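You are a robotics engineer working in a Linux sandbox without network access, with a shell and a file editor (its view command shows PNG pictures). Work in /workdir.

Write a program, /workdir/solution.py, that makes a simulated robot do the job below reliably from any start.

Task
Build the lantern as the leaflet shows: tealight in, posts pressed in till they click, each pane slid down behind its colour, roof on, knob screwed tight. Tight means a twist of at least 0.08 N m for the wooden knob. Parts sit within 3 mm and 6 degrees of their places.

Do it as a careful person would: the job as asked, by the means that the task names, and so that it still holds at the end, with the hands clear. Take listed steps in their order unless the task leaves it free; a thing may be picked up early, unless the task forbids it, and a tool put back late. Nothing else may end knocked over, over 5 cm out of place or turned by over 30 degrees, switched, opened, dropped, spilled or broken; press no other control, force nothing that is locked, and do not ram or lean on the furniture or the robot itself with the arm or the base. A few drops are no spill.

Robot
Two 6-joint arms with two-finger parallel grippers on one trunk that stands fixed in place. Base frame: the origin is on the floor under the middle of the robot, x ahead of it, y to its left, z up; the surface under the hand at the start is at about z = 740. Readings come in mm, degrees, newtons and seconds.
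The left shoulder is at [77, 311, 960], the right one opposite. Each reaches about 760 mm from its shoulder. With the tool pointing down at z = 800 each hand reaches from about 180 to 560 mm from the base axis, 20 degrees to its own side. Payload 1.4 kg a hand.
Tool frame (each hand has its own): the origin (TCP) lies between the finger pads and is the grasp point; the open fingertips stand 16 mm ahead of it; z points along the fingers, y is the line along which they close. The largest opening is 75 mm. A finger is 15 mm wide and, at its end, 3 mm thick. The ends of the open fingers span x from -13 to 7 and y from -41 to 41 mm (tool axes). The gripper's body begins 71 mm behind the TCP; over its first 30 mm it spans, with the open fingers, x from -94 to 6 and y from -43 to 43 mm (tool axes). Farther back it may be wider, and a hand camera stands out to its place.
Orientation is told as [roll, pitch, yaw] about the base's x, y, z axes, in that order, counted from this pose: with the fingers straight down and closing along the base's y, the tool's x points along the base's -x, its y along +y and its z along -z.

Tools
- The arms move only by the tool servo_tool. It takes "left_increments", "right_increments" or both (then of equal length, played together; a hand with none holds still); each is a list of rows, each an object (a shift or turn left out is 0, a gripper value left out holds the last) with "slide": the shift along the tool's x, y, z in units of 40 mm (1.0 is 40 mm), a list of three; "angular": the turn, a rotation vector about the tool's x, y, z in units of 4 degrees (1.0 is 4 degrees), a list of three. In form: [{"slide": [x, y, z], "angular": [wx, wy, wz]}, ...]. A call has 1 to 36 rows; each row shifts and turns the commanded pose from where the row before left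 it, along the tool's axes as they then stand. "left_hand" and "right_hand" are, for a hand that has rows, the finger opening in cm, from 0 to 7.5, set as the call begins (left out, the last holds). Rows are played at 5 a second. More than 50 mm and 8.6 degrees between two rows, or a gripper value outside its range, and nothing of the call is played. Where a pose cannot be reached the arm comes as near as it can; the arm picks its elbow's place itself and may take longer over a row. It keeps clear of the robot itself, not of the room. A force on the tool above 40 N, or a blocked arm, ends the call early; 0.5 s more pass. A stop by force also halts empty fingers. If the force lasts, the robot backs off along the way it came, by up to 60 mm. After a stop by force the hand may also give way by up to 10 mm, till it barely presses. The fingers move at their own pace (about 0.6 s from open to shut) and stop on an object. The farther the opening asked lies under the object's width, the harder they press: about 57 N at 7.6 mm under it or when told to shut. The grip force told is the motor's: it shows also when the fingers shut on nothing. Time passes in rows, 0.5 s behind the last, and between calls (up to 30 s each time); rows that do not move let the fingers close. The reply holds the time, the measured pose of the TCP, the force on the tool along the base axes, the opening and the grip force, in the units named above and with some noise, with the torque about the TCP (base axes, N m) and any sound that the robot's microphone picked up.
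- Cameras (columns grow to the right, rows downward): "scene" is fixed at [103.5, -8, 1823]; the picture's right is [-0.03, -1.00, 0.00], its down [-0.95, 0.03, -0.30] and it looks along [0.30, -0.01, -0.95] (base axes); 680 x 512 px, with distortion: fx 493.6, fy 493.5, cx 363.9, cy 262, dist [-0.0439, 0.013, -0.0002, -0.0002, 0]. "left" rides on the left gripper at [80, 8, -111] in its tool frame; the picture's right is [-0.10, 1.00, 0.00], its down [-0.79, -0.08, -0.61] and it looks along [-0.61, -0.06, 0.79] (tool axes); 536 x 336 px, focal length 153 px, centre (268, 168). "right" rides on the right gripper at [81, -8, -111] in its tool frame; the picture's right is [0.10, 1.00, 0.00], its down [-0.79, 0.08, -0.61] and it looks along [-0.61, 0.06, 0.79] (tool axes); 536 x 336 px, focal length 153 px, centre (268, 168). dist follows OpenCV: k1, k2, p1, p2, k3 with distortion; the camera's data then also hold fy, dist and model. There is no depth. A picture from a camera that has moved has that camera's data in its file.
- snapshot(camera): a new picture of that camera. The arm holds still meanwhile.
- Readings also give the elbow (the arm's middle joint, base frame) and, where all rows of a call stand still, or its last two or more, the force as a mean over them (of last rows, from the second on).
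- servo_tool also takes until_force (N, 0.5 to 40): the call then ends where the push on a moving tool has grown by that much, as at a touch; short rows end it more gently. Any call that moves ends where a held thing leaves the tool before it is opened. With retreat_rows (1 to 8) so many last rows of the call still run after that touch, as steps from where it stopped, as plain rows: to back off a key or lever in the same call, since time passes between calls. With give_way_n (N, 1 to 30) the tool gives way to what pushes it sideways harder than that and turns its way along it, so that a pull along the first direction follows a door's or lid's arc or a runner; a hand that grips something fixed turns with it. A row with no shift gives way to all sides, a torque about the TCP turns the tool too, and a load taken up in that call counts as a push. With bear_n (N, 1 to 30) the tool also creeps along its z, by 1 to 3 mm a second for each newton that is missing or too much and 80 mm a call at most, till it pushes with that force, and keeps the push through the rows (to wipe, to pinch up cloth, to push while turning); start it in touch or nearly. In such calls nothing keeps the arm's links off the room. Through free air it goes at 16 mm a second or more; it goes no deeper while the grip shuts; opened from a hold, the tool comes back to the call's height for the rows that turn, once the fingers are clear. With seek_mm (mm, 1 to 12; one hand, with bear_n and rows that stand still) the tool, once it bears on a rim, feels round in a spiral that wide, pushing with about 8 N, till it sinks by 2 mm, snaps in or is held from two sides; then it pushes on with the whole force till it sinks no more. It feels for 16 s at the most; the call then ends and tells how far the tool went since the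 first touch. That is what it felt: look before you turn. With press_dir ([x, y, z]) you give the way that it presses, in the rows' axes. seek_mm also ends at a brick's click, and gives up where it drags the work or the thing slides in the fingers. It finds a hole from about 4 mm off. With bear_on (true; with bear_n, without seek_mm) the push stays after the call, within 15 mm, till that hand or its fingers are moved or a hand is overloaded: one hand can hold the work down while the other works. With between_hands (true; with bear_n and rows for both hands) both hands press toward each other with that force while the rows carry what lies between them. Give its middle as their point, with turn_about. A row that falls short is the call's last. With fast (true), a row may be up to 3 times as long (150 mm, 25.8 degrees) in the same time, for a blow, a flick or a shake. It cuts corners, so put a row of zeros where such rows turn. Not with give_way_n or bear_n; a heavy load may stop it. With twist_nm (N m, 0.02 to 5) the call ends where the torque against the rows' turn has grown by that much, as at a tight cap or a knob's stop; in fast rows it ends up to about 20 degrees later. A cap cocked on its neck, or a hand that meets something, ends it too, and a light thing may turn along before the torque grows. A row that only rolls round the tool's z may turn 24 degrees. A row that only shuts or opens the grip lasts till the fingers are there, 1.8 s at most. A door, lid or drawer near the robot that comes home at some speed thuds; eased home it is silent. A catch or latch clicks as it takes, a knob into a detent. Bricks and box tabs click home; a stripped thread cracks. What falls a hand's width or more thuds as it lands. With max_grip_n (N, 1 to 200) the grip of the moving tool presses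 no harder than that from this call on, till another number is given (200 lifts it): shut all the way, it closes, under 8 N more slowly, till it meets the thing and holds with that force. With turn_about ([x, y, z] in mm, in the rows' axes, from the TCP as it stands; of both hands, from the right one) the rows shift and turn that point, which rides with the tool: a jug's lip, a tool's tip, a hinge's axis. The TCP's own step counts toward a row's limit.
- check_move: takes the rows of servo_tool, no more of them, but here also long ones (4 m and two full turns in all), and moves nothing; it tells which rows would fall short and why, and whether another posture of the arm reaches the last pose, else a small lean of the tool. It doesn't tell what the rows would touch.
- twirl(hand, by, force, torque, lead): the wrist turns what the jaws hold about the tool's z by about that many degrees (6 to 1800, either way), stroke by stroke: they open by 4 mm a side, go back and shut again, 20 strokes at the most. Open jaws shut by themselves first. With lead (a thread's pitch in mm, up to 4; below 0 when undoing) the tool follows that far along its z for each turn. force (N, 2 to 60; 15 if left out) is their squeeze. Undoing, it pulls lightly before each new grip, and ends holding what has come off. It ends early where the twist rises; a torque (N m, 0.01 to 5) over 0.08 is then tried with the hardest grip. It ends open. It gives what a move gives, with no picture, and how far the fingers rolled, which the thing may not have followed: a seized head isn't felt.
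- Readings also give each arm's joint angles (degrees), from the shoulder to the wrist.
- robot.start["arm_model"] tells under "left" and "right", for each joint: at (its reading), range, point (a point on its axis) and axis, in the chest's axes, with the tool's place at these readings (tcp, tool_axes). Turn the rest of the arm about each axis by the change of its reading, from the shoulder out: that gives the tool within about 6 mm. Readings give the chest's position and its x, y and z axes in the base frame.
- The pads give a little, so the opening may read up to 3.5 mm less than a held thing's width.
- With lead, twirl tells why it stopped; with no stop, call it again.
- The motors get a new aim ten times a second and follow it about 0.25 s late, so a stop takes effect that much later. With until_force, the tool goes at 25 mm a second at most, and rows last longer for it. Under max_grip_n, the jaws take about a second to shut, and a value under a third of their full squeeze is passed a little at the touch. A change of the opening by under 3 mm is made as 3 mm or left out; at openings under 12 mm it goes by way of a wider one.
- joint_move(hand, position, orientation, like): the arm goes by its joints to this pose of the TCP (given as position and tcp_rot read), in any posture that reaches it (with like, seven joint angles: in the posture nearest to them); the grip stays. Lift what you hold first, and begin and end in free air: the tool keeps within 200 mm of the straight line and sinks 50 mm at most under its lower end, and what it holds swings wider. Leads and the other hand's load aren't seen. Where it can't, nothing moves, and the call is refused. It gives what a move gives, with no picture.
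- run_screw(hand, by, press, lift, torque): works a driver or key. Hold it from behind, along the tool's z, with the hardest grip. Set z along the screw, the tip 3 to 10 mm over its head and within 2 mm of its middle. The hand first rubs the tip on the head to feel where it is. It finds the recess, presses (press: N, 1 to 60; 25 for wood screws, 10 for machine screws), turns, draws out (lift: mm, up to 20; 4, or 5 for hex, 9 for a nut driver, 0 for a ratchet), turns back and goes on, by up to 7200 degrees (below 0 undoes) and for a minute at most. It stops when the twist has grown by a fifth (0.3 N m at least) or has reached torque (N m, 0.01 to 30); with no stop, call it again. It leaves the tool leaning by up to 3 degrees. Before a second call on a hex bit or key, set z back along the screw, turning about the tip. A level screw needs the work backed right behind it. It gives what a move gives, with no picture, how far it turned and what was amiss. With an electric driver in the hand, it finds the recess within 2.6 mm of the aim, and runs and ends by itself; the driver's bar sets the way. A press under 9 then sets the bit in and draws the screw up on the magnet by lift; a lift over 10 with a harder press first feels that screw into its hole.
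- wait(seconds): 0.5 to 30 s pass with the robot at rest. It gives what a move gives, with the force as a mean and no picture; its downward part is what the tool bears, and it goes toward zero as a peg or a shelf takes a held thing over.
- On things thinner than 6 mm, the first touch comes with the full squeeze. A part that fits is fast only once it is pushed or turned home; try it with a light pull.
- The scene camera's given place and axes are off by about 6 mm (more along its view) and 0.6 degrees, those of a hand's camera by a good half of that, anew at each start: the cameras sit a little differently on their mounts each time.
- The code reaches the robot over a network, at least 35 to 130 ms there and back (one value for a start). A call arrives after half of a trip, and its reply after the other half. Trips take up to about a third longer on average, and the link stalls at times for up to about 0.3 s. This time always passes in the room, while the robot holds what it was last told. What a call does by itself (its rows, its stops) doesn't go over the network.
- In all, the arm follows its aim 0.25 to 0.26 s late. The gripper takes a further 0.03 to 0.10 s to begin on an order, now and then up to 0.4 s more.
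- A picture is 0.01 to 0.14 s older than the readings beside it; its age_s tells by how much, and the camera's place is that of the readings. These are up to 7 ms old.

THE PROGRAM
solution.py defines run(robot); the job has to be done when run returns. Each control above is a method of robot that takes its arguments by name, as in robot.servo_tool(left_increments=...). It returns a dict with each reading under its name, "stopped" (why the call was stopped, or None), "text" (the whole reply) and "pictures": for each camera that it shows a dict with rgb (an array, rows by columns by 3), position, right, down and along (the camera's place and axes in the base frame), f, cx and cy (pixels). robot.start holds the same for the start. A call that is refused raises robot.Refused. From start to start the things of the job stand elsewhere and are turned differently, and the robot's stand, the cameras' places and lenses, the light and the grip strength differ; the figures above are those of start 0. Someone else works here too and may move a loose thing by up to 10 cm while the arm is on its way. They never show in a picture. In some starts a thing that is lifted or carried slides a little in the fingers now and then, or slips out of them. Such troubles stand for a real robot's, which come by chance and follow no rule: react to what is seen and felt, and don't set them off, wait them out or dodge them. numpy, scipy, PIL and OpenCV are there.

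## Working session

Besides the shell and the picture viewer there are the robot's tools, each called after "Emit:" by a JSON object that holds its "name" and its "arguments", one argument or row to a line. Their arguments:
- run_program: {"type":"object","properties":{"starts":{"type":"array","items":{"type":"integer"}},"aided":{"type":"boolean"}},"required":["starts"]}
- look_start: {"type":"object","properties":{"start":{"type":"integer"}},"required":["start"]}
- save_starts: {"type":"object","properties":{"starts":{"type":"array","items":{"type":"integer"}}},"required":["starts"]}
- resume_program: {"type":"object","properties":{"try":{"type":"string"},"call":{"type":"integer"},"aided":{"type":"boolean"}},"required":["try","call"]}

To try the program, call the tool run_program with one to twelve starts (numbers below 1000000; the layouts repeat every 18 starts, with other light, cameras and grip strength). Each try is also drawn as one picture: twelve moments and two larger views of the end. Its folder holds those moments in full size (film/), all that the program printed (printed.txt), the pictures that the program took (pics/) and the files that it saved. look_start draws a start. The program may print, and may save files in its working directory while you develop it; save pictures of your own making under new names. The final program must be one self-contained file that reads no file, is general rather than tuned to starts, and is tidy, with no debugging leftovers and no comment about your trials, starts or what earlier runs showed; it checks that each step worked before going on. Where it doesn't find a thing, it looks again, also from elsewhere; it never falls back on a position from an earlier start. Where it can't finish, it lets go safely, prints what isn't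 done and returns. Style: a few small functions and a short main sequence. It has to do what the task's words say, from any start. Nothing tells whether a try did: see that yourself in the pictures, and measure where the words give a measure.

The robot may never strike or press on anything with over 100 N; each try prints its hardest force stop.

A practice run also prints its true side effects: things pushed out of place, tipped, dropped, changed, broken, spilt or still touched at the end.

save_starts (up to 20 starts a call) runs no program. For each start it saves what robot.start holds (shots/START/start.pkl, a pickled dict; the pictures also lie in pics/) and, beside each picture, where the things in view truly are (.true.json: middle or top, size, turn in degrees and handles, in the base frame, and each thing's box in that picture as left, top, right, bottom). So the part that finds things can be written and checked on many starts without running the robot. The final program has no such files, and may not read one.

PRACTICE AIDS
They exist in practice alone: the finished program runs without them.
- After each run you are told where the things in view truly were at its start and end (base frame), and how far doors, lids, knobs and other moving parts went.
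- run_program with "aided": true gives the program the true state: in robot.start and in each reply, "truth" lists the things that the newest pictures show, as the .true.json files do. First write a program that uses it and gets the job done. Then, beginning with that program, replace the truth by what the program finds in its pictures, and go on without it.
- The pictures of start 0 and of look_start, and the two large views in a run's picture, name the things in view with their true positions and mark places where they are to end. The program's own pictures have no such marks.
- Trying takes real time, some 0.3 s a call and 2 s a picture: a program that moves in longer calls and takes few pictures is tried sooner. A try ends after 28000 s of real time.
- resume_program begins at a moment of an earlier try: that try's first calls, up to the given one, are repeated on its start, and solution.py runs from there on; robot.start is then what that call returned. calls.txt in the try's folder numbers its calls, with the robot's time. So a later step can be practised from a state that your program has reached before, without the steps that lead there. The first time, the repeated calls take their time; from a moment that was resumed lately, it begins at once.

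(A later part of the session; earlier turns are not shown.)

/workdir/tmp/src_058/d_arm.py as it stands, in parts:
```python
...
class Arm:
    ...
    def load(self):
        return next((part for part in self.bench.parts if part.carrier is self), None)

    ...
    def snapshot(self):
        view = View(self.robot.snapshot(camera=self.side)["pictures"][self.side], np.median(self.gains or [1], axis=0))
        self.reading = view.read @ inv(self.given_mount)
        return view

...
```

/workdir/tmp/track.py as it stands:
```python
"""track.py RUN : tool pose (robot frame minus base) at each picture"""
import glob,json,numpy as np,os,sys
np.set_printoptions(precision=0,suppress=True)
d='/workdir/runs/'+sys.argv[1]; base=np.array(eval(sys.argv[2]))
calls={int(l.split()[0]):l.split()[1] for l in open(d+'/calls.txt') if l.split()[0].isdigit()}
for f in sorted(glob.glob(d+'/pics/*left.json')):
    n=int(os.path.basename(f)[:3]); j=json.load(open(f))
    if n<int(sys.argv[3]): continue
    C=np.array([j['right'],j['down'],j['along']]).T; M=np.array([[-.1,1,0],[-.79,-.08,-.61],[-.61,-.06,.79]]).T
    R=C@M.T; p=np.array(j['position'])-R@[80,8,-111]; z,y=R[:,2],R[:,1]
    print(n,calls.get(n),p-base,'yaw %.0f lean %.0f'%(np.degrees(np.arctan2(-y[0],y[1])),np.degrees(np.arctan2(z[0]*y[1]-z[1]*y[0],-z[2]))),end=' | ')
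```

```bash
cd /workdir/src; cat f_job.py
```

```text
# ------------------------------------------------------------------ handling

TOUCH = 5.5         # the arm's lag when a part rests on something with a few newtons
SAG = 10.0          # the arm may stay this far below its aim
STROKE = 100        # degrees that the knob is turned between two grips
IN_PADS = np.array([1, 0, 1, 0, 1, 0])      # flat pads leave a part free to slide in x and z and to swivel about y


def stance(part, T):
    """The pose in which the fingers take a part that is seen at pose T."""
    if part.is_pane and T[2, 2] > 0.99 and T[2, 3] < BOARD_TOP / 2:     # loose in its rack: handier tipped to the robot
        return shift(*T[:3, 3]) @ pitch(-1) @ spin(np.degrees(np.arctan2(T[1, 0], T[0, 0])))
    if part.kind is POST and abs(T[2, 2]) < 0.3:                        # lying: flat on one face
        middle, roll = apply(T, part.shape.middle), np.degrees(np.arctan2(T[2, 1], T[2, 0]))
        return shift(z=max(ground(middle) + 8 - middle[2], 0)) @ T @ spin((roll + 45) % 90 - 45)
    return T


def taking(part):
    """The tool's poses that it takes to pick the part up, as a function of the one for the grip."""
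    return lambda G: [G, shift(z=part.kind.lift) @ G]


def entry(part, target):
    """How high above the target the part first meets it: a pane's rack is much lower than the posts."""
    return part.kind.entry if target[2, 3] > BOARD_TOP / 2 else min(part.kind.entry, 17)


def placing(part, target):
    """The tool's poses that it takes to put the part at the target, as a function of the last one."""
    strokes = [target @ spin(-STROKE) @ inv(target)] if part.kind is KNOB and target[2, 3] > 100 else []
    moves = [shift(z=max(entry(part, target) + 20, part.kind.lift)), np.eye(4), *strokes]
    return lambda G: [move @ G for move in moves]


def best_turn(arm, part, T, grip, goals):
    """Of the part's like-looking turns about its axis at pose T, the handiest for this grip: (effort, turned pose)."""
    choices = T @ turned(part.kind.symmetry, 360)
    efforts = [arm.effort(goals(G), part.kind.opening, part) if G[2, 2] < 0.1 else np.inf for G in choices @ grip]
    return min(efforts), choices[int(np.argmin(efforts))]


def plan(arm, part, source, target):
    """The handiest way to take a part from one pose to another: (effort, grip, the two poses as turned for it)."""
    best = (np.inf, None, None, None)
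    for rank, grip in enumerate(part.kind.grips):
        take, taken = best_turn(arm, part, stance(part, source), grip, taking(part))
        taken = source @ inv(stance(part, source)) @ taken
        if take + rank / 3 < best[0]:
            place, placed = best_turn(arm, part, target, grip, placing(part, target))
            best = min(best, (take + place + rank / 3, grip, taken, placed), key=first)
        if best[0] - rank / 3 < (1.8 if part.is_pane else 4.5):
            break
    return best


def check_hold(arm, part):
    """The fingers' opening tells whether they have the part."""
    if abs(arm.width - part.kind.width) > max(1.5, part.kind.width / 7):
        part.put(part.T)
        raise Trouble(f"the {part.name} is not in the fingers")


def watch(arm, part):
    """See how a part sits in the fingers now; over the lantern, with both cameras."""
    views = [eye.look() for eye in ([arm, arm.other] if norm(part.T[:2, 3]) < 100 else [arm])]
    check_hold(arm, part)
    for view in views:
        follow_base(view, arm.bench.base)
    if part.kind is TEALIGHT:       # its wax hardly shows against the yellow bar
        side = arm.bench.base.T @ next(p.home for p in arm.bench.parts if p.kind is PANES["yellow"])
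        for view in views:
            view.mask(apply(side, box([BAR - SOCKET, 0, 0], [26, 68, 1])))
    if all(edge_on(view.T, part) for view in views):
        return
    T = arm.T @ nudge(gap(np.eye(4), part.local @ part.grip) * IN_PADS) @ inv(part.grip)
    swivel = 12 if len(views) > 1 else 3    # the hand's own camera can hardly tell it
    found, T, _ = recheck(views, part, T, variances(1, .3, 1, .3, 1, .3), variances(8, .3, 8, .3, swivel, .3), arm.T)
    if found > SURE:
        part.put(T, arm)


def grasp(arm, part, grip):
    """Close in on a part, making sure on the way that it is still there, and grip it."""
    arm.opening, part.source, part.grip = part.kind.opening, stance(part, part.T), grip
    arm.travel(shift(z=part.kind.lift) @ part.source @ grip)
    for back in (part.kind.lift - 18, 0, None):
        if not confirm(arm.look(), part) or norm(gap(part.source, part.T)[:3]) > 18:
            raise Trouble(f"the {part.name} is not where it was")
        goal = stance(part, part.T) @ grip
        if back is not None:
            arm.line(shift(z=back) @ goal, step=12)
    arm.settle(goal)
    arm.fingers(0, max_grip_n=part.kind.squeeze)
    part.carrier, part.local = arm, inv(grip @ nudge(gap(goal, arm.T) * IN_PADS))
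    check_hold(arm, part)


def pick(arm, part, grip):
    """Grip a part, lift it out and see how it sits in the fingers."""
    grasp(arm, part, grip)
    arm.line(shift(z=part.kind.lift) @ arm.T, step=8)
    watch(arm, part)


def sink(arm, part, target, limit=TOUCH):
    """Lower a held part on to the target until it skids off or the arm lags by the limit. Did it get there?"""
    depth = entry(part, target)
    near = min(depth / 2, 3.2) if depth < 50 else 40    # a pane that binds deep in its grooves slides home once let go
    for _ in range(40):
        error = gap(arm.T, target @ inv(part.local))
        x, y, z = arm.T[:3, :3] @ error[:3]
        skids = arm.lag > TOUCH and norm(part.T[:2, 3] - target[:2, 3]) > 12
        if arm.lag > limit or skids or z > (-near if part.kind is POST else 8):
            break
        step = min(-z - 4, 25) if 8 < -z < depth - 8 else 3.5
        sideways, most = (arm.command - arm.reading)[:2, 3], 6 + max(arm.lag, 0) / 2
        x, y = np.clip(sideways + 0.7 * np.array([x, y]), -most, most) - sideways
        arm.play([shift(x, y, -step) @ arm.command @ nudge(error * [0, 0, 0, .7, .7, .7])], step=max(step / 4, 1.8))
    return -z < near and not skids


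def press(arm, post, target):
    """Push a post straight down, ever harder, until it clicks."""
    arm.clicked = False
    for more in [1.2] * 3 + [2.4] * 10:
        error = gap(arm.T, target @ inv(post.local))
        x, y, z = arm.T[:3, :3] @ error[:3]
        if arm.clicked or np.hypot(x, y) > 10 or z > 12:
            break
        trim = shift(0.7 * x, 0.7 * y) @ arm.command @ nudge(error * [0, 0, 0, .7, .7, .7])
        arm.play([trim @ nudge(arm.lead([0, 0, -more]))], step=3)
    arm.ease()
    return arm.clicked


def wiggle(arm, knob, target):
    """Bear down in ever wider circles, so that a knob that stands on the stud's tip drops over it."""
    circles = [spin(a) @ shift(4 + a / 300) @ spin(-a) for a in range(0, 1050, 30)]
    arm.play([move @ arm.command for move in [*circles, np.eye(4)]], step=9)
    return knob.T[2, 3] - target[2, 3] < 1.5


def lower(arm, part, place, seat=None):
    """Set a held part into its place (a function, as the base may give way), feeling round for it if need be."""
    def above(height):
        return shift(z=depth + height) @ offset @ place() @ inv(part.local)

    depth, offset = entry(part, place()), np.eye(4)
    arm.travel(above(max(20, 36 - depth)))
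    for k in range(8):
        watch(arm, part)
        offset = spin(137.5 * k) @ shift(1.2 * k ** 0.5) @ spin(-137.5 * k)
        if arm.effort([above(7), above(-depth)], arm.width, part, slack=3) == np.inf:
            raise Trouble(f"the {part.name} sits askew in the fingers")
        arm.line(above(7), step=6)
        free = arm.lag
        if free > 2 * TOUCH:        # it bears on something already: it has slid down in the fingers
            part.put(shift(z=-7 - free) @ part.T, arm)
            arm.line(above(20), step=6)
            continue
        watch(arm, part)
        arm.settle(above(6))
        entered = sink(arm, part, offset @ place(), TOUCH + max(free / 2, -0.5))
        arm.bench.base.spread += variances(1, 1, 1)
        if entered and (not seat or seat(arm, part, offset @ place())):
            return
        rise(arm, max(above(10)[2, 3] - arm.T[2, 3], 8), step=6)
    raise Trouble(f"the {part.name} does not go into its place")


def rise(arm, height, step):
    """Lift the hand straight up, by this much or as far as the arm reaches."""
    heights = [z for z in np.linspace(0, height, 9)[1:] if z > 0 and arm.aim(shift(z=z) @ arm.T)[2] > 0]
    if heights:
        arm.line(shift(z=heights[-1]) @ arm.T, step=step)


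def let_go(arm):
    """Stop pushing, open the fingers and lift them clear."""
    arm.ease()
    if part := arm.load:
        arm.fingers(part.kind.opening)
        part.put(part.T)
    rise(arm, (part.kind if part else KNOB).lift + SAG, step=12)


def free_places(arm, part):
    """The poses in which the part could lie on a free stretch of the board or in front of it, spot by spot."""
    others = [p for p in arm.bench.known() if p is not part]
    for x, y in ((-55, 200), (-55, 330), (-170, 200), (-170, 90), (-30, 120)):
        poses = [resting(part, attitude, np.array([x, y * arm.sign, 0])) for attitude in part.kind.rests[::2]]
        yield [T for T in poses if all(clearance(part.shape, shift(z=15) @ T, p.shape, p.T) > 12 for p in others)]


def put_back(arm, part):
    """Get rid of a held part without dropping it: where it came from, or else on the board."""
    rise(arm, min(part.kind.entry + 10, 120 - part.T[2, 3]), step=8)
    for poses in [[part.source], *free_places(arm, part)]:
        ways = [best_turn(arm, part, T, inv(part.local), placing(part, T)) for T in poses]
        effort, placed = min(ways, key=first, default=(np.inf, None))
        if effort < np.inf and arm.load:
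            with suppress(Trouble):
                lower(arm, part, lambda: placed)
                break
    else:
        if arm.load:
            with suppress(Trouble):
                arm.travel(shift(*[-55, 130 * arm.sign, 30] - apply(part.T, part.shape.middle)) @ shift(z=20) @ arm.T)
            sink(arm, part, shift(z=TABLE_TOP - part.T[2, 3]) @ part.T)
    let_go(arm)


def shunt(arm, part):
    """No one grip takes the part home: lay it down where it is handier."""
    home, best = arm.bench.base.T @ part.home, (np.inf, None, None, None)
    source, grips = stance(part, part.T), [*part.kind.grips, *part.kind.spare]
    takes = [(*best_turn(arm, part, source, grip, taking(part)), grip) for grip in grips]
    takes = [take for take in sorted(takes, key=first)[:5] if take[0] < np.inf]
    for poses in free_places(arm, part):
        for T in poses if takes and best[0] > 12 else []:
            later = plan(arm, part, T, home)[0]
            for effort, taken, grip in takes:
                if effort + later + 1 < best[0]:
                    place, placed = best_turn(arm, part, T, grip, placing(part, T))
                    best = min(best, (effort + place + later, grip, taken, placed), key=first)
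    _, grip, taken, placed = best
    if grip is None:
        raise Trouble(f"no grip takes the {part.name} to its place")
    part.put(taken)
    pick(arm, part, grip)
    lower(arm, part, lambda: placed)
    let_go(arm)


def screw(arm, knob):
    """Turn the knob clockwise stroke by stroke, following it down, until the twist stops two strokes running."""
    base, stops, grip = arm.bench.base, 0, inv(knob.local)
    yaw, top = gap(base.T, knob.T)[5], min(knob.T[2, 3] + 2, 147.5)

    def about_stud(height, turn):
        return base.T @ shift(z=height) @ spin(yaw + turn) @ grip

    for k in range(36):
        height = max(top - STROKE / 360 * 1.2 * k, 141.5)
        arm.line(*[about_stud(height - 2.5, -a) for a in np.linspace(0, STROKE, 15)[1:]], twist_nm=0.15)
        stops = stops + 1 if arm.reply["stopped"] else 0
        knob.put(base.T @ shift(z=height), base)
        if stops:
            arm.ease()
        arm.fingers(40)
        base.spread += variances(.5, .5, .5)
        if stops >= 2 or k % 3 == 0:
            arm.look()
        if stops >= 2:
            return
        turn = gap(about_stud(0, 0) @ inv(grip), arm.T @ inv(grip))[5]
        if k == 0:
            grip = tool(0, 45, (-3, 0, 19))
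        arm.line(*[about_stud(height + 1, a) for a in np.linspace(turn, 0, 14)[1:]], turn=8.5)
        if k % 3 == 0:
            arm.look()
        arm.settle(about_stud(height + 1, 0), 0.9)
        arm.fingers(0, max_grip_n=KNOB.squeeze)
        if abs(arm.width - KNOB.width) > 3:
            raise Trouble("the knob is not on its stud")
    raise Trouble("the knob does not get tight")


def fills(view, pane, T):
    """Does the pane's colour fill its face at this pose and end at its top? Between the posts its edges are hidden."""
    def colour(low, high):
        face = apply(inv(view.T) @ T, grid([0], np.arange(-30, 31, 5), np.arange(low, high, 3)))
        face = view.pixels(face[view.shows(face, pane)])
        return np.median(view.sample(view.like(COLOURS[pane.kind.colour]), face)) if len(face) > 15 else 0

    return colour(8, 95) > max(0.25, 2 * colour(104, 116))


def at_home(arm, part):
    """Do the cameras show the part in its place? For a post, the click has told already."""
    views, base = [arm.look(), arm.other.look()], arm.bench.base
    T = home = base.T @ part.home
    done = part.kind is POST or part.is_pane and any(fills(view, part, home) for view in views)
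    if not done:
        turn, slack = (0.5, 5) if part.kind is KNOB else (4, 3.5)       # the stud keeps the knob upright and centred
        found, T, _ = match(views, part, home, variances(3, 3, 3, turn, turn, turn))
        off = gap(home @ shift(*part.shape.middle), T @ shift(*part.shape.middle))
        off = np.array([norm(off[:2]) / slack, off[2] / 1.6, norm(off[3:5]) / 2.5, off[5] / 5])
        done = found > SURE and np.abs(off).max() < (2 if part.is_pane else 1)
    part.put(home if done else T, base if done else None)
    return done


def install(arm, part):
    """One go at a part: take it, seat it, let go and check it."""
    base = arm.bench.base
    _, grip, taken, placed = plan(arm, part, part.T, base.T @ part.home)
    if grip is None:
        return shunt(arm, part)
    home = inv(base.T) @ placed @ shift(z=7 * (part.kind is KNOB))
    observe(arm.other, from_front=abs((placed @ grip)[0, 1]) > 0.9 and part.kind is not KNOB)
    if part.kind is KNOB:
        arm.other.fingers(75)       # shut, they would hide the knob from their camera
    if part.kind is KNOB and norm(part.T[:3, 3] - placed[:3, 3]) < 9:       # on its thread already: never lift it
        part.put(shift(z=part.T[2, 3] - placed[2, 3]) @ placed)
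        grasp(arm, part, grip)
    else:
        part.put(taken)
        pick(arm, part, grip)
        lower(arm, part, lambda: base.T @ home, press if part.kind is POST else wiggle if part.kind is KNOB else None)
    if part.kind is KNOB:
        screw(arm, part)
    let_go(arm)
    if not at_home(arm, part):
        raise Trouble(f"the {part.name} does not sit in its place")


def recover(arm, part):
    """Before another go: empty the hand and look for the part anew."""
    if arm.load:
        arm.fingers(0)
        with suppress(Trouble):
            check_hold(arm, part)
    if arm.load:
        put_back(arm, part)
    else:
        let_go(arm)
    for other in arm.bench.parts[-2:]:      # a fallen post is easily mistaken for the roof or the knob: find them first
        if part.kind is POST and other.local is None:
            with suppress(Trouble):
                find(arm, other)
    find(arm, part)


def insist(arm, part):
    """Keep at a part until it is in its place. If it has rolled over to the other arm's side, that arm takes over."""
    for attempt in range(7):
        try:
            if attempt:
                recover(arm, part)
            elif part.kind in (TEALIGHT, ROOF, KNOB):
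                find(arm, part)
            arm = arm if on_side(arm, part.T[:3, 3]) else arm.other
            observe(arm.other)
            install(arm, part)
            if part.carrier is arm.bench.base:
                return
        except Trouble as trouble:
            print(f"{trouble}; trying again")
    raise Trouble(f"the {part.name} could not be fitted")


def build(bench):
    """The leaflet's steps in their order; of the panes, the handiest goes first."""
    left, right = bench.left, bench.right
    tealight, *others, roof, knob = bench.parts
    for arm, parts in ((right, [tealight]), (left, others[:4]), (right, others[4:]), (left, [roof, knob])):
        parts = [part for part in parts if part.carrier is not bench.base]
        while parts:
            observe(arm.other)
            if parts[0].is_pane:
                parts.sort(key=lambda pane: plan(arm, pane, pane.T, bench.base.T @ pane.home)[0])
            insist(arm, parts.pop(0))


def withdraw(bench):
    """Lay down whatever is still held and take both hands clear."""
    for arm in (bench.left, bench.right):
        with suppress(Trouble):
            if arm.load:
                put_back(arm, arm.load)
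            observe(arm)


def run(robot):
    bench = Bench(robot)
    try:
        survey(bench)
        build(bench)
        print("The lantern is built.")
    except Trouble as trouble:
        missing = [part.name for part in bench.parts if part.carrier is not bench.base] or ["everything"]
        print(f"Stopped, as {trouble}. Not fitted: {', '.join(missing)}.")
    if bench.parts:
        withdraw(bench)
```

```bash
cd /workdir; ls runs | tail -40; cat runs/059_start217/printed.txt; sed -n 425,500p runs/059_start217/calls.txt | cut -c1-220
```

```text
056_start203
056_start55
057_start115
057_start122
057_start123
057_start124
057_start125
057_start126
057_start127
057_start128
057_start200
057_start203
057_start55
057_start56
058_start129
058_start130
058_start131
058_start132
058_start133
058_start134
058_start135
058_start136
058_start137
058_start138
058_start139
058_start140
059_start216
059_start217
059_start218
059_start219
059_start220
059_start221
059_start222
059_start223
059_start224
059_start225
059_start226
059_start227
060_start216
060_start217
the left arm met something; trying again
the left arm met something; trying again
the left arm met something; trying again
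the knob does not go into its place; trying again
the left arm met something; trying again
The lantern is built.
425 471.8 s servo_tool
426 474.6 s servo_tool
427 474.7 s snapshot
428 477.0 s servo_tool
429 477.1 s snapshot
430 487.3 s servo_tool
431 489.5 s servo_tool
432 489.6 s snapshot
433 490.8 s servo_tool
434 490.9 s snapshot
435 492.0 s servo_tool
436 492.1 s snapshot
437 493.0 s servo_tool
438 493.8 s servo_tool
439 494.6 s servo_tool
440 497.1 s servo_tool
441 498.7 s servo_tool
442 498.8 s snapshot
443 504.0 s servo_tool
444 507.6 s servo_tool
445 507.7 s snapshot
446 509.1 s servo_tool
447 510.7 s servo_tool
448 511.8 s servo_tool
449 517.3 s servo_tool
450 520.7 s servo_tool
451 520.8 s snapshot
452 522.6 s servo_tool
453 522.7 s snapshot
454 523.7 s servo_tool
455 524.5 s servo_tool
456 525.3 s servo_tool
457 526.3 s servo_tool
458 527.3 s servo_tool
459 528.5 s servo_tool
460 529.7 s servo_tool
461 531.0 s servo_tool
462 532.4 s servo_tool
463 533.6 s servo_tool
464 534.9 s servo_tool
465 537.0 s servo_tool
466 538.5 s servo_tool
467 542.1 s servo_tool
468 542.2 s snapshot
469 544.6 s servo_tool
470 544.7 s snapshot
471 555.4 s servo_tool
472 557.3 s servo_tool
473 557.4 s snapshot
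474 558.6 s servo_tool
475 558.7 s snapshot
476 559.9 s servo_tool
477 560.0 s snapshot
478 560.9 s servo_tool
479 561.7 s servo_tool
480 562.5 s servo_tool
481 564.7 s servo_tool
482 566.1 s servo_tool
483 566.2 s snapshot
484 570.6 s servo_tool
485 575.0 s servo_tool
486 576.6 s servo_tool
487 577.6 s servo_tool
488 581.8 s servo_tool
489 585.4 s servo_tool
490 585.5 s snapshot
491 587.3 s servo_tool
492 587.4 s snapshot
493 588.4 s servo_tool
494 589.2 s servo_tool
495 590.0 s servo_tool
496 591.0 s servo_tool
497 592.0 s servo_tool
498 593.0 s servo_tool
499 594.2 s servo_tool
500 595.4 s servo_tool
```

```bash
cd /workdir; cat src/z_dev.py; cat tmp/replay.py; cat tmp/x_post.py tmp/x_knob.py
```

```text
# ------------------------------------------------------------------ development aids
import pickle, time, sys, traceback
np.set_printoptions(precision=1, suppress=True, linewidth=220)
CALLS = []
LOG, STATE = [], dict(n=0, bench=None, cpu=time.process_time(), wall=time.time())
class Counted:
    def __init__(self, robot):
        self.robot, self.start, self.Refused = robot, robot.start, robot.Refused
        STATE["truth"] = robot.start.get("truth")
    def __getattr__(self, name):
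        f = getattr(self.robot, name)
        def call(**kw):
            STATE["n"] += 1
            if STATE.get("t", 0) > 1600: raise RuntimeError("too long")
            r = f(**kw)
            if "t" in r: STATE["t"] = r["t"]
            if r.get("truth"): STATE["truth"] = r["truth"]
            s = [l for l in r["text"].split("\n") if "heard" in l or "out of reach" in l]
            if s or r.get("stopped"): say("   !!", r.get("stopped") or "", s)
            return r
        return call
def say(*a):
    print("[%d %.0fs]" % (STATE["n"], STATE.get("t", 0)), *a)
def short(T):
    return None if T is None else gap(np.eye(4), T)
def wrap(owner, name, after=None, before=None):
    f = owner[name] if isinstance(owner, dict) else getattr(owner, name)
    def g(*a, **k):
        if before: before(*a, **k)
        r = f(*a, **k)
        if after: after(r, *a, **k)
        return r
    owner.__setitem__(name, g) if isinstance(owner, dict) else setattr(owner, name, g)
G = globals()
def _snap(view, arm):
    view.index = len(LOG)
    LOG.append(dict(side=arm.side, rgb=view.rgb.clip(0, 255).astype(np.uint8), read=view.read, T=view.read, n=STATE["n"], marks=[], f=view.f, truth=STATE.get("truth"),
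                    width=arm.width, q=arm.q, reading=arm.reading, gain=np.median(arm.gains or [1], axis=0)))
wrap(Arm, "snapshot", _snap)
def _preloc(arm, view): STATE["before"] = arm.T
def _loc(view, arm, _):
    LOG[view.index].update(T=view.T, found=view.found, tool=arm.T, mount=arm.mount, frame=arm.bench.frame, blockers=[(getattr(o, "name", None) or o.side, getattr(o, "width", None), T) for o, s, T in view.blockers])
    say("    look", arm.side[0], view.index, "%.2f" % view.found, "jump", gap(STATE["before"], arm.T), "base", short(arm.bench.base.T)[[0, 1, 5]])
wrap(Arm, "locate", _loc, _preloc)
def _match(r, views, part, T, spread, frame=None):
    caller = sys._getframe(2).f_code.co_name
    for v in views: LOG[v.index]["marks"].append(dict(name=part.name, T0=T, T=r[1], found=r[0], caller=caller, spread=spread, frame=frame))
    fr = shift(*apply(T, part.shape.middle)) if frame is None else frame
    if part.name == "base": say("     base?", "%.2f" % r[0], short(r[1])[[0, 1, 5]])
    if caller == "at_home": say("    ", caller, part.name, [v.index for v in views], "%.2f ()" % r[0], "moved", short(inv(fr) @ r[1] @ inv(T) @ fr), true_of(part, r[1]))
def true_of(part, T):
    truth = STATE.get("truth") or []
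    if "base0" not in STATE:
        for t in truth:
            if t["name"] == "lantern board": STATE["base0"] = np.array([*t["centre"][:2], 769.])
            if t["name"] == "blue glass pane" and "base0" not in STATE and t["centre"][2] < 800: STATE["base0"] = np.array(t["centre"]) - [57, -160, 29]
    mid = apply(T, part.shape.middle)
    c = [(norm(np.array(t["centre"]) - STATE["base0"] - mid), k) for k, t in enumerate(truth) if part.name.split()[0] in t["name"] and "centre" in t and "base0" in STATE]
    if not c: return ""
    t = truth[min(c)[1]]
    return "| est %s true %s tilt %s" % (mid, np.array(t["centre"]) - STATE["base0"], t["tilt"])
wrap(G, "match", _match)
def _recheck(r, views, part, T, spread, wide, frame=None):
    fr = shift(*apply(T, part.shape.middle)) if frame is None else frame
    say("    ", sys._getframe(2).f_code.co_name, part.name, [v.index for v in views], "%.2f" % r[0], "(%.2f %.2f)" % tuple(m["found"] for m in LOG[views[0].index]["marks"][-2:]), "moved", short(inv(fr) @ r[1] @ inv(T) @ fr), true_of(part, r[1]))
wrap(G, "recheck", _recheck)
wrap(G, "spot", lambda r, view, part, likely, least: say("   spot", part.name, view.index, r, short(part.local), np.array([m["found"] for m in LOG[view.index]["marks"]]) * 100))
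wrap(Arm, "find_fingers", lambda r, arm, views: say("fingers", arm.side, r, gap(arm.given_mount, arm.mount)[:3]))
def _yl(T):
    z, y = T[:3, 2], T[:3, 1]
    return "yaw %.0f lean %.0f" % (np.degrees(np.arctan2(-y[0], y[1])), np.degrees(np.arctan2(z[0] * y[1] - z[1] * y[0], -z[2])))
wrap(Arm, "scout", lambda r, arm, stops: r[-1].max() > .1 and say("    swing lack %.2f" % r[-1].max(), len(stops), r[2][r[-1].argmax()][:3, 3]))
wrap(G, "plan", lambda r, arm, part, s, t: sys._getframe(2).f_code.co_name != "install" or say("  plan", part.name, "%.1f" % r[0], "" if r[1] is None else _yl(r[2] @ r[1]) + " -> " + _yl(r[3] @ r[1]), "cpu %.0f" % (time.process_time() - STATE["cpu"])))
wrap(Arm, "swing", lambda r, arm, q: say("    swing", arm.side[0], arm.T[:3, 3], _yl(arm.T), "lag", (arm.reading - arm.command)[:3, 3]))
wrap(Arm, "fingers", lambda r, arm, o, **k: say("    fingers", arm.side[0], o, "->", arm.width, arm.reply[arm.side + "_grip_force"]))
wrap(Arm, "settle", lambda r, arm, goal, *a: say("    settled", arm.T[:3, 3] - goal[:3, 3], gap(goal, arm.T)[3:], "lag", (arm.reading - arm.command)[:3, 3]))
def _play(r, arm, *a, **k):
    f = sys._getframe(2)
    CALLS.append(dict(n=STATE["n"], side=arm.side, by=f.f_code.co_name, command=arm.command, reading=arm.reading, q=arm.q, J=arm.kin.forward(arm.q)[1], T=arm.T,
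                      force=arm.reply[arm.side + "_wrist_force"], torque=arm.reply[arm.side + "_wrist_torque"]))
    if f.f_code.co_name in ("sink", "press"):
        part, target = f.f_locals.get("part") or f.f_locals["post"], f.f_locals["target"]
        say("     ", f.f_code.co_name, part.T[:3, 3] - target[:3, 3], short(part.T @ inv(target))[3:], "lag", (arm.reading - arm.command)[:3, 3], "limit %.1f" % f.f_locals.get("limit", 0), "F", np.array(arm.reply[arm.side + "_wrist_force"]), gap(arm.command, arm.reading)[3:], true_of(part, part.T)[-38:] if part.kind is POST else "")
    if "twist_nm" in k:
        say("      stroke", arm.T[:3, 3], _yl(arm.T), "lag", (arm.reading - arm.command)[:3, 3], "M", arm.reply[arm.side + "_wrist_torque"], arm.width)
wrap(Arm, "play", _play)
def checkpoint(name):
    class P(pickle.Pickler):
        def persistent_id(self, o):
            if isinstance(o, Counted): return "robot"
            if isinstance(o, type) and o.__name__ in G and o.__module__ == Part.__module__ and o.__name__ not in ("Rotation", "ConvexHull"): return o.__name__
            return NAMED.get(id(o))
    P(open(f"cp_{name}.pkl", "wb")).dump((STATE["n"], STATE["bench"]))
NAMED = {id(eval(e)): e for k in ["TEALIGHT", "POST", "ROOF", "KNOB"] + ["PANES['%s']" % c for c in PANE_COLOURS] for e in (k, k + ".shape")}
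def restore(robot, path):
    class U(pickle.Unpickler):
        def persistent_load(self, k): return robot if k == "robot" else eval(k, G)
    STATE["n"], bench = U(open(path, "rb")).load()
    for arm in bench.left, bench.right:
        arm.clicked = False; arm.kin.range[2, 0] = 20; arm.kin.easy = arm.kin.range + [12, -12]
    bench.board.shape, bench.base.shape = BOARD, base_shape(["yellow", "green", "red", "blue"])
    return bench
def _begin(arm, part, *a):
    STATE["bench"] = arm.bench
    k = arm.bench.parts.index(part)
    say("=====", part.name, k); checkpoint(STATE["n"])
wrap(G, "insist", None, _begin)
_run = run
def run(robot):
    robot = Counted(robot)
    if RESUME:
        G["survey"], real = lambda b: None, Bench
        restored = restore(robot, RESUME)
        G["Bench"] = type("Bench", (real,), dict(__new__=lambda c, r: restored))
    try:
        _run(robot)
    except Exception:
        print(traceback.format_exc())
    finally:
        say("END cpu %.0f wall %.0f" % (time.process_time() - STATE["cpu"], time.time() - STATE["wall"]), "\n" + " " * 1800)
        pickle.dump(LOG, open("log.pkl", "wb"))
        pickle.dump(CALLS, open("calls.pkl", "wb"))
import sys,json
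ARGS=sys.argv[1:]
sys.argv=['x']
exec(open('/workdir/src/lv.py').read())
def picture(run,n):
    f=glob.glob(f'/workdir/runs/{run}/pics/{n:03d}_*.png')[0]
    j=json.load(open(f[:-3]+'json')); j['rgb']=cv2.imread(f)[...,::-1].astype(float); return j
def placed(run,n,base,width=30,extra=[]):
    j=picture(run,n); v=View(j); C=inv(shift(*base))@v.read
    M=pose(Rotation.from_matrix(np.array([[-.1,1,0],[-.79,-.08,-.61],[-.61,-.06,.79]]).T).as_matrix(),[80,8,-111])
    def furnish(C):
        v.T=C; v.blockers=[('left',hand_shape(width),inv(M)),('board',BOARD,inv(C)),('base',BASE,inv(C))]+[(n,s,inv(C)@T) for n,s,T in extra]
    def terms(x): return [(v,BOARD,inv(C@nudge(x)),'board'),(v,BASE,inv(C@nudge(x)),'base')]
    furnish(C); x=np.zeros(6)
    turns = nudge(grid([0], [0], [0], *[np.arange(-7, 7.1)] * 2, np.arange(-6, 6.1, 2)))
    best = turns[sum(search(v, shape, P, turns @ P, owner) for _, shape, P, owner in terms(x)).argmax()]
    x=gap(C,C@inv(best)); prior=variances(8,8,8,3,3,3)
    x=fit(terms,prior,x,(7,6,5,4))[0]; furnish(C@nudge(x)); x,_,found=fit(terms,prior,x); furnish(C@nudge(x))
    wood = apply(inv(v.T), grid(np.arange(-90, 91, 15), np.arange(-390, 391, 15), [BOARD_TOP])); wood = v.pixels(wood[v.shows(wood)])
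    gain=COLOURS["wood"][:3] / np.median(v.sample(v.rgb, wood), 0)
    w=View(j,gain); w.T,w.blockers,w.found=v.T,v.blockers,found
    return w
if __name__=='__main__' and ARGS:
    _m=match; ims=[]
    def match(views,part,T,spread,frame=None):
        r=_m(views,part,T,spread,frame); MS.append(r)
        print('    %.2f'%r[0],apply(T,part.shape.middle),T[:3,2],'->',apply(r[1],part.shape.middle),r[1][:3,2]); return r
    for n in map(int,ARGS):
        v=placed('059_start216',n,[435,10,769],extra=[('roof',ROOF.shape,shift(-36,158,-20)@spin(8))]); print(n,'board %.2f'%v.found); MS=[]
        p=Part('post',POST.shape,None,POST); p.source=np.eye(4)
        spot(v,p,[],.3); im=canvas(v,3); draw(im,v,BOARD,inv(v.T),'board',(0,255,255)); draw(im,v,POST.shape,inv(v.T)@p.T); ims.append(im[200:600,500:1200])
    save(ims,2)

# drops one post on purpose somewhere on its way, to exercise the recovery
_pick, DROPS = pick, {}
def pick(arm, part, grip):
    _pick(arm, part, grip)
    if not DROPS:
        DROPS["rng"] = rng = np.random.default_rng(int(abs(arm.robot.start["left_position"][0] * 1000 + arm.robot.start["right_position"][2] * 10)))
        DROPS["todo"] = [int(rng.integers(1, 5))]
    k, rng = arm.bench.parts.index(part), DROPS["rng"]
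    if k in DROPS["todo"]:
        DROPS["todo"].remove(k)
        way = (part.home[:3, 3] + [0, 0, 45] - part.T[:3, 3]) * rng.uniform(0.05, 0.8)
        with suppress(Trouble):
            arm.travel(shift(*way) @ arm.T)
        say("DROP", part.name, part.T[:3, 3])
        arm.fingers(min(arm.width + 20, 75))
        raise Trouble("dropped on purpose")
DONE = []
def _early(arm, part):
    if DROPS and not DROPS["todo"] and part.kind is not POST or DROPS and not DROPS["todo"] and arm.bench.parts[arm.bench.parts.index(part) - 1].carrier: raise RuntimeError("enough")
wrap(G, "insist", None, _early)

# lets the knob roll off the roof on purpose, to exercise the recovery
_lower, DROPS = lower, {}
def lower(arm, part, place, seat=None):
    if part.kind is KNOB and place()[2, 3] > 100 and not DROPS:
        DROPS["rng"] = rng = np.random.default_rng(int(abs(arm.robot.start["left_position"][0] * 1000 + arm.robot.start["right_position"][2] * 10)))
        a = np.radians(rng.uniform(200, 330))
        arm.travel(shift(z=36) @ place() @ inv(part.local))
        arm.line(shift(13 * np.cos(a), 13 * np.sin(a), 5) @ place() @ inv(part.local), step=6)
        say("DROP", part.name, part.T[:3, 3])
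        arm.fingers(50)
        raise Trouble("dropped on purpose")
    _lower(arm, part, place, seat)
wrap(G, "wiggle", lambda r, arm, knob, target: say("    wiggled", r, knob.T[:3, 3] - target[:3, 3], "lag %.1f" % arm.lag))
_screw = screw
def screw(arm, knob):
    say("SCREW", arm.side)
    _screw(arm, knob)
```

```bash
cd /workdir; cat > solution.py <<'E'
def run(robot):
    print(robot.start["text"])
    print(robot.start.get("stopped"))
    robot.snapshot(camera="scene"); robot.snapshot(camera="left"); robot.snapshot(camera="right")
E
python tmp/track.py 059_start217 485,10,769 400 2>&1 | head -40
```

```text
402 449.1 [-69. 192. 199.] yaw -63 lean 56 | 405 453.1 [-69. 192. 199.] yaw -63 lean 56 | 425 471.8 [-69. 192. 199.] yaw -63 lean 56 | 430 487.3 [-38. 338. 117.] yaw 4 lean 10 | 432 489.6 [-48. 217.  84.] yaw 4 lean 9 | 435 492.0 [-39. 221.  59.] yaw 10 lean 49 | 437 493.0 [-40. 219.  42.] yaw 10 lean 49 | 439 494.6 [-39. 219.  23.] yaw 10 lean 49 | 445 507.7 [-38. 220.  56.] yaw 11 lean 49 | 449 517.3 [ -1.   1. 173.] yaw 2 lean 48 | 452 522.6 [ -1.   1. 150.] yaw 2 lean 48 | 467 542.1 [  4.   1. 183.] yaw 3 lean 50 | 471 555.4 [-36. 341. 118.] yaw 5 lean 10 | 474 558.6 [ 25. 389.  27.] yaw 5 lean 10 | 477 560.0 [  6. 391.  31.] yaw 28 lean 42 | 479 561.7 [  5. 392.  17.] yaw 28 lean 42 | 481 564.7 [  5. 391.  -3.] yaw 29 lean 43 | 487 577.6 [  6. 390.  33.] yaw 29 lean 43 | 491 587.3 [-59. 211.  50.] yaw -115 lean -44 | 497 592.0 [  4. 389.  24.] yaw 28 lean 42 | 499 594.2 [  5. 388.  -0.] yaw 28 lean 42 | 515 622.2 [-25. 392. 122.] yaw 5 lean 10 | 517 623.8 [ 32. 389.  25.] yaw 4 lean 9 | 520 628.0 [ 18. 387.  22.] yaw 28 lean 48 | 522 636.9 [ 19. 391.  10.] yaw 28 lean 46 | 525 644.0 [ 17. 390.  -9.] yaw 28 lean 45 | 531 651.4 [ 18. 391.  27.] yaw 27 lean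 45 | 538 659.8 [ 16. 393.  26.] yaw 29 lean 47 | 540 664.7 [ 15. 392.  -0.] yaw 29 lean 47 | 554 687.9 [-22. 397. 128.] yaw 5 lean 10 | 556 689.6 [ 37. 391.  28.] yaw 4 lean 10 | 559 695.1 [ 20. 393.  29.] yaw 28 lean 38 | 561 696.9 [ 21. 394.  14.] yaw 28 lean 43 | 564 699.6 [ 19. 392.  -5.] yaw 28 lean 42 | 570 705.1 [ 21. 393.  31.] yaw 29 lean 42 | 577 711.1 [ 22. 394.  31.] yaw 28 lean 38 | 579 712.2 [ 21. 392.   5.] yaw 27 lean 38 | 592 723.3 [-18. 392. 126.] yaw 5 lean 10 | 594 724.5 [ 39. 387.  32.] yaw 4 lean 10 | 597 727.3 [ 24. 391.  29.] yaw 25 lean 39 | 599 729.4 [ 24. 391.  15.] yaw 25 lean 42 | 601 731.9 [ 22. 392.  -4.] yaw 25 lean 42 | 608 737.2 [ 25. 392.  30.] yaw 26 lean 43 | 611 741.0 [-50. 208.  36.] yaw 93 lean -46 | 613 742.4 [-52. 205.  14.] yaw 94 lean -46 | 621 749.6 [-52. 204.  17.] yaw 93 lean -48 | 623 751.8 [-51. 206.  15.] yaw 93 lean -47 | 628 755.3 [-51. 205.  17.] yaw 94 lean -47 | 630 757.3 [-50. 203.  16.] yaw 94 lean -47 | 636 766.2 [-51. 202.  15.] yaw 94 lean -47 | 638 768.3 [-48. 205.  15.] yaw 94 lean -47 | 644 774.5 [-50. 205.  17.] yaw 93 lean -48 | 646 776.5 [-54. 204.  15.] yaw 94 lean -47 | 655 799.4 [-53. 205.  18.] yaw 94 lean -48 | 657 800.6 [-49. 203.  16.] yaw 93 lean -47 | 666 808.4 [-46. 202.  17.] yaw 94 lean -47 | 668 817.1 [-50. 206.  14.] yaw 94 lean -47 | 677 832.3 [-50. 207.  18.] yaw 94 lean -48 | 679 834.5 [-52. 202.  13.] yaw 93 lean -47 | 692 861.4 [ 28. 390.  31.] yaw 25 lean 39 | 694 862.6 [ 26. 390.   4.] yaw 25 lean 39 | 705 875.4 [-14. 390. 126.] yaw 5 lean 10 | 707 877.2 [ 46. 388.  26.] yaw 4 lean 10 | 710 880.4 [ 26. 393.  30.] yaw 22 lean 39 | 712 882.6 [ 27. 392.  14.] yaw 22 lean 43 | 714 885.9 [ 26. 392.  -4.] yaw 22 lean 43 | 721 899.2 [ 27. 392.  30.] yaw 23 lean 44 | 728 905.4 [ 22. 396.  30.]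 yaw 22 lean 38 | 730 907.2 [ 21. 396.   5.] yaw 22 lean 38 | 741 919.0 [-13. 396. 129.] yaw 5 lean 9 | 743 920.9 [ 38. 391.  33.] yaw 5 lean 8 | 747 924.9 [ 23. 396.  30.] yaw 22 lean 39 | 749 926.9 [ 23. 396.  16.] yaw 22 lean 43 | 751 929.3 [ 20. 397.  -5.] yaw 23 lean 42 | 754 945.0 [ 17. 401.  31.] yaw 23 lean 41 | 757 948.7 [-53. 205.  52.] yaw 94 lean -40 | 759 950.5 [-55. 204.  28.] yaw 94 lean -40 | 774 987.4 [-107.  200.  133.] yaw 6 lean 8 | 776 999.5 [-53. 194.  36.] yaw 6 lean 8 | 780 1004.8 [-63. 200.  32.] yaw 5 lean 40 | 783 1008.7 [-61. 199.  14.] yaw 4 lean 40 | 785 1019.9 [-61. 199.  -5.] yaw 4 lean 40 | 791 1036.7 [-59. 197.  32.] yaw 3 lean 41 | 794 1042.6 [  0.   2. 195.] yaw 18 lean 38 | 797 1046.6 [  3.   3. 170.] yaw 19 lean 38 | 812 1084.6 [  0.   6. 160.] yaw -81 lean 40 | 814 1098.3 [  4.   3. 160.] yaw 19 lean 43 | 836 1144.5 [  1.   6. 158.] yaw -81 lean 45 | 839 1159.5 [  3.   1. 159.] yaw 18 lean 43 | 860 1215.5 [  1.   6. 159.] yaw -82 lean 46 | 862 1220.6 [  2.   1. 158.] yaw 18 lean 43 | 884 1273.2 [  1.   6. 158.] yaw -81 lean 46 | 886 1277.5 [  3.   1. 157.] yaw 18 lean 43 | 908 1335.8 [  1.   6. 156.] yaw -81 lean 45 | 910 1337.3 [  3.   1. 157.] yaw 18 lean 43 | 931 None [  1.   6. 156.] yaw -81 lean 46 | 934 None [  3.   0. 157.] yaw 18 lean 43 | 955 None [  1.   6. 155.] yaw -81 lean 46 | 957 None [  3.   1. 157.] yaw 18 lean 43 | 979 None [  1.   4. 159.] yaw -54 lean 45 | 981 None [  3.  -1. 160.] yaw 19 lean 44 | 986 None [  4.  -2. 159.] yaw 14 lean 45 | 989 None [  3.  -2. 204.] yaw 14 lean 45 | 
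```

Emit:
{"name": "resume_program", "arguments": {
  "try": "059_start217",
  "call": 446,
  "aided": true
}}

```text
start 217: the program ran to its end; ended at 510 s after 3 calls; force stops 0; side effects: lantern knob is still touched; lantern roof is still touched; picture: runs/061_start217/film.png
truly, at the start (base frame, mm): beeswax tealight middle [540.0, -383.0, 756.0], turned -108.0 degrees; red glass pane middle [442.0, -265.0, 798.0], turned -90.0 degrees; blue glass pane middle [542.0, -150.0, 798.0], turned -90.0 degrees; yellow glass pane middle [442.0, -155.0, 798.0], turned -90.0 degrees; green glass pane middle [542.0, -260.0, 798.0], turned -90.0 degrees; lantern roof middle [449.0, 230.0, 777.0], turned -82.0 degrees; grooved lantern post middle [553.0, 325.0, 807.0], turned -90.0 degrees; grooved lantern post middle [553.0, 265.0, 807.0], turned -90.0 degrees; grooved lantern post middle [553.0, 205.0, 807.0], turned -90.0 degrees; grooved lantern post middle [553.0, 145.0, 807.0], turned -90.0 degrees; wooden knob middle [496.0, 403.0, 762.0], turned 90.0 degrees; purple moon cloth middle [418.0, 605.0, 763.0], its own corners [[350.0, 643.0, 740.0], [337.0, 532.0, 741.0], [557.0, 514.0, 740.0], [476.0, 714.0, 740.0]], 38% lying open
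truly, at the end (base frame, mm): red glass pane middle [442.0, 10.0, 818.0], turned -90.0 degrees; blue glass pane middle [485.0, -34.0, 818.0], turned -180.0 degrees; green glass pane middle [486.0, 54.0, 818.0], turned -179.0 degrees; lantern roof middle [486.0, 9.0, 891.0], turned -90.0 degrees; grooved lantern post middle [442.0, 54.0, 814.0], turned -91.0 degrees; grooved lantern post middle [442.0, -34.0, 814.0], turned -90.0 degrees; grooved lantern post middle [530.0, 54.0, 814.0], turned -90.0 degrees; grooved lantern post middle [530.0, -34.0, 814.0], turned -90.0 degrees; wooden knob middle [431.0, 216.0, 815.0], turned -139.0 degrees; slate lantern base middle [486.0, 10.0, 759.0], turned -90.0 degrees; lantern board middle [485.0, 10.0, 752.0], turned -90.0 degrees; lantern leaflet middle [711.0, 23.0, 873.0], turned -91.0 degrees; purple moon cloth middle [418.0, 605.0, 763.0], its own corners [[350.0, 643.0, 740.0], [337.0, 532.0, 741.0], [557.0, 514.0, 740.0], [476.0, 714.0, 740.0]], 38% lying open
t: 509.1
left_position: [426.2, 220.9, 821.9]
left_tcp_rot: [3.5, 44.1, -113.0]
left_wrist_force: [-6.1, 7.5, 10.6]
left_wrist_torque: [0.1, 0.04, -0.02]
left_grip_width: 24.1
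left_grip_force: 27.0
left_joint angles: [35.1, 41.1, 0.0, 106.7, 39.2, 133.8, -76.5]
left_elbow: [218.1, 189.1, 1159.0]
right_position: [418.7, -178.3, 962.4]
right_tcp_rot: [2.1, -53.8, 62.4]
right_wrist_force: [1.1, -0.6, 0.5]
right_wrist_torque: [-0.03, 0.01, -0.03]
right_grip_width: 0.0
right_grip_force: 40.4
right_joint angles: [4.2, 2.3, 0.0, 116.7, 27.4, 45.2, -45.1]
right_elbow: [90.2, -298.0, 1224.0]
left joints allow a turn about the tool's z of: [40.0, -200.0]
the left forearm leant on something, up to 46 N
chest position: [-0.6, -0.1, 959.9]
chest axes: [[1.0, 0.0, 0.0005], [0.0, 1.0, -0.0002], [-0.0005, 0.0002, 1.0]]
hardest press of base, trunk or arm so far: 46 N
stops so far: 1
stopped in row 4 (left hand): the arm was blocked (forearm on something outside); the commanded pose is now the measured one
stopped in row 4 (left hand): the arm was blocked (forearm on something outside); the commanded pose is now the measured one
```

View /workdir/runs/061_start217/film.png

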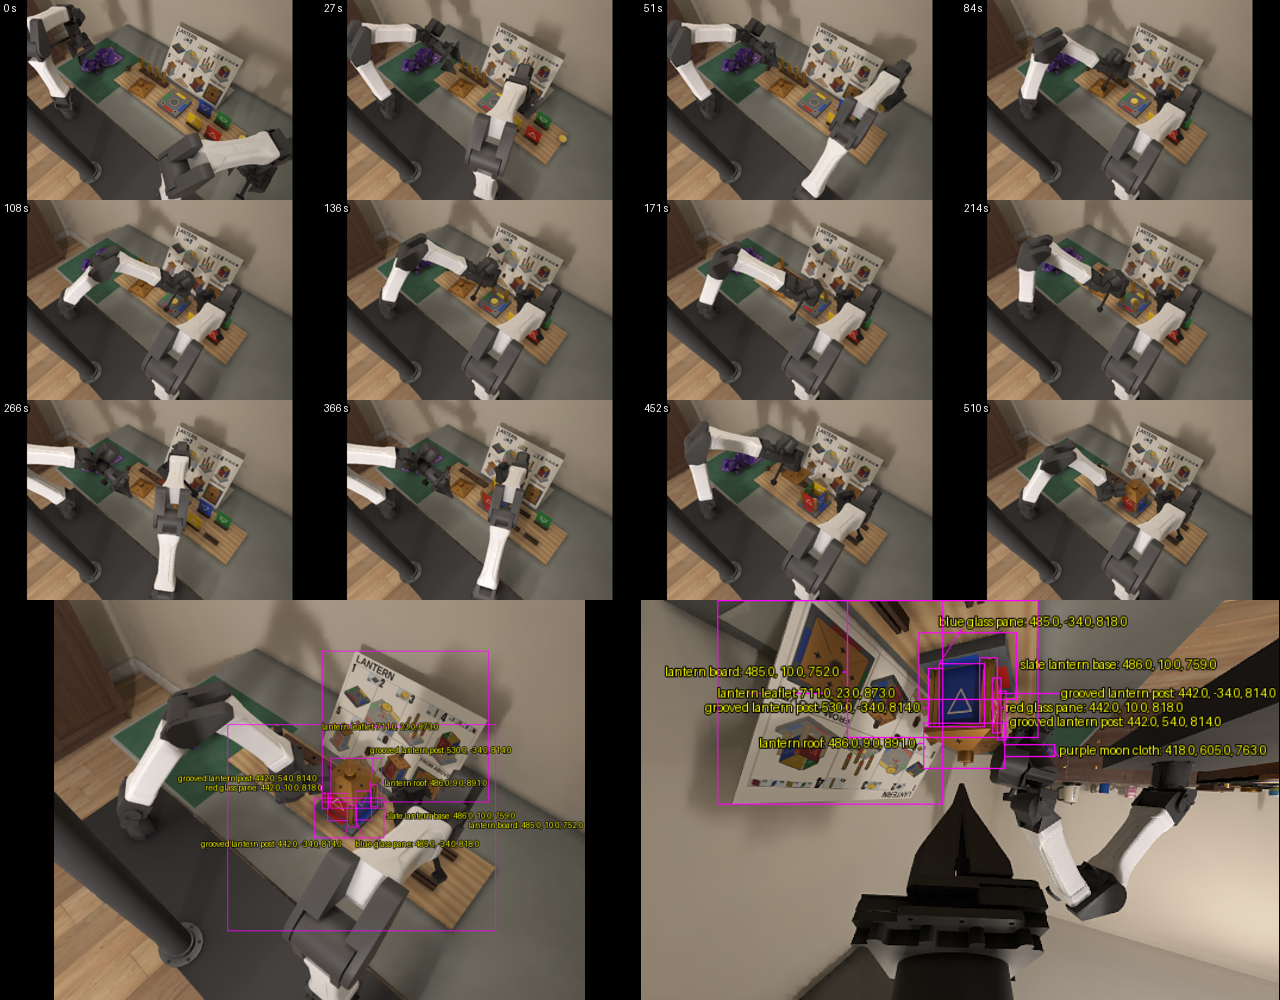

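```bash
cd /workdir; ls runs/061_start217 runs/061_start217/*/; python - <<'E'
import pickle,glob,numpy as np
np.set_printoptions(precision=2,suppress=True,linewidth=200)
s=pickle.load(open(sorted(glob.glob('shots/*/start.pkl'))[0],'rb'))
for side in ('left','right'):
    m=s['arm_model'][side]
    for k,v in m.items(): print(side,k,np.array(v))
print(s['chest position'],s['left_elbow'],s['left_position'],s['left_joint angles'])
E
```

```text
runs/061_start217:
calls.txt
film
film.png
pics
printed.txt
solution.py

runs/061_start217/film/:
00_0s.png
01_27s.png
02_51s.png
03_84s.png
04_108s.png
05_136s.png
06_171s.png
07_214s.png
08_266s.png
09_366s.png
10_452s.png
11_510s.png

runs/061_start217/pics/:
494_scene.json
494_scene.png
495_left.json
495_left.png
496_right.json
496_right.png
left at [-34.37   4.38   0.   102.52  73.18  90.43 -34.11]
left range [[-148.  173.]
 [ -88.  118.]
 [   0.    0.]
 [   2.  175.]
 [ -88.   88.]
 [   2.  178.]
 [-118.  118.]]
left point [[ 60.  300.  -40.9]
 [ 76.5 311.3   0. ]
 [ 76.5 311.3   0. ]
 [ 93.2 322.7 263.2]
 [301.1 464.9 249.4]
 [333.6 487.1 175.3]
 [300.8 465.  140.1]]
left axis [[ 0.    0.   -1.  ]
 [-0.56  0.83  0.  ]
 [ 0.    0.    0.  ]
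 [-0.56  0.83  0.  ]
 [-0.56  0.83  0.  ]
 [ 0.83  0.56 -0.  ]
 [ 0.01 -0.01  1.  ]]
left slides [False False False False False False False]
left tcp [256.  465.5   9.3]
left tool_axes [[-1.   -0.    0.01]
 [-0.    1.    0.01]
 [-0.01  0.01 -1.  ]]
right at [-32.33   5.63   0.    89.32  84.83  90.45 -31.99]
right range [[-148.  173.]
 [ -88.  118.]
 [   0.    0.]
 [   2.  175.]
 [ -88.   88.]
 [   2.  178.]
 [-118.  118.]]
right point [[  60.  -300.   -40.9]
 [  76.9 -310.7    0. ]
 [  76.9 -310.7    0. ]
 [  98.8 -324.5  262.7]
 [ 309.4 -457.8  301.4]
 [ 343.  -479.1  227.5]
 [ 309.6 -458.3  192.1]]
right axis [[ 0.    0.    1.  ]
 [ 0.53  0.84  0.  ]
 [ 0.    0.    0.  ]
 [ 0.53  0.84  0.  ]
 [ 0.53  0.84  0.  ]
 [-0.84  0.53 -0.  ]
 [-0.   -0.01 -1.  ]]
right slides [False False False False False False False]
right tcp [ 265.5 -459.2   61.1]
right tool_axes [[-1.    0.01  0.  ]
 [ 0.01  1.   -0.01]
 [-0.   -0.01 -1.  ]]
[0.1, 0.3, 960.1] [93.0, 323.0, 1222.9] [255.9, 465.5, 969.4] [-34.4, 4.4, 0.0, 102.5, 73.2, 90.4, -34.1]
```

```bash
cd /workdir; python - <<'E'
import cv2,json
a=cv2.imread('runs/061_start217/pics/494_scene.png'); b=cv2.imread('runs/061_start217/pics/496_right.png')
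print(a.shape,b.shape); print(open('runs/061_start217/pics/494_scene.json').read())
a=cv2.resize(a[100:400,120:500],None,fx=3,fy=3,interpolation=cv2.INTER_CUBIC)
cv2.imwrite('tmp/a.png',a)
cv2.imwrite('tmp/b.png',cv2.resize(b[80:300,200:460][::-1,::-1],None,fx=4,fy=4,interpolation=cv2.INTER_CUBIC))
E
```

```text
(512, 680, 3) (336, 536, 3)
{"position": [-15.4, -396.6, 1660.4], "right": [0.6561, -0.7547, 0.0], "down": [-0.6113, -0.5315, -0.5863], "along": [0.4425, 0.3847, -0.8101], "f": 513.1, "cx": 363.9, "cy": 262.0, "fy": 513.0, "dist": [-0.0439, 0.013, -0.0002, -0.0002, 0], "model": "radial", "age_s": 0.064}
```

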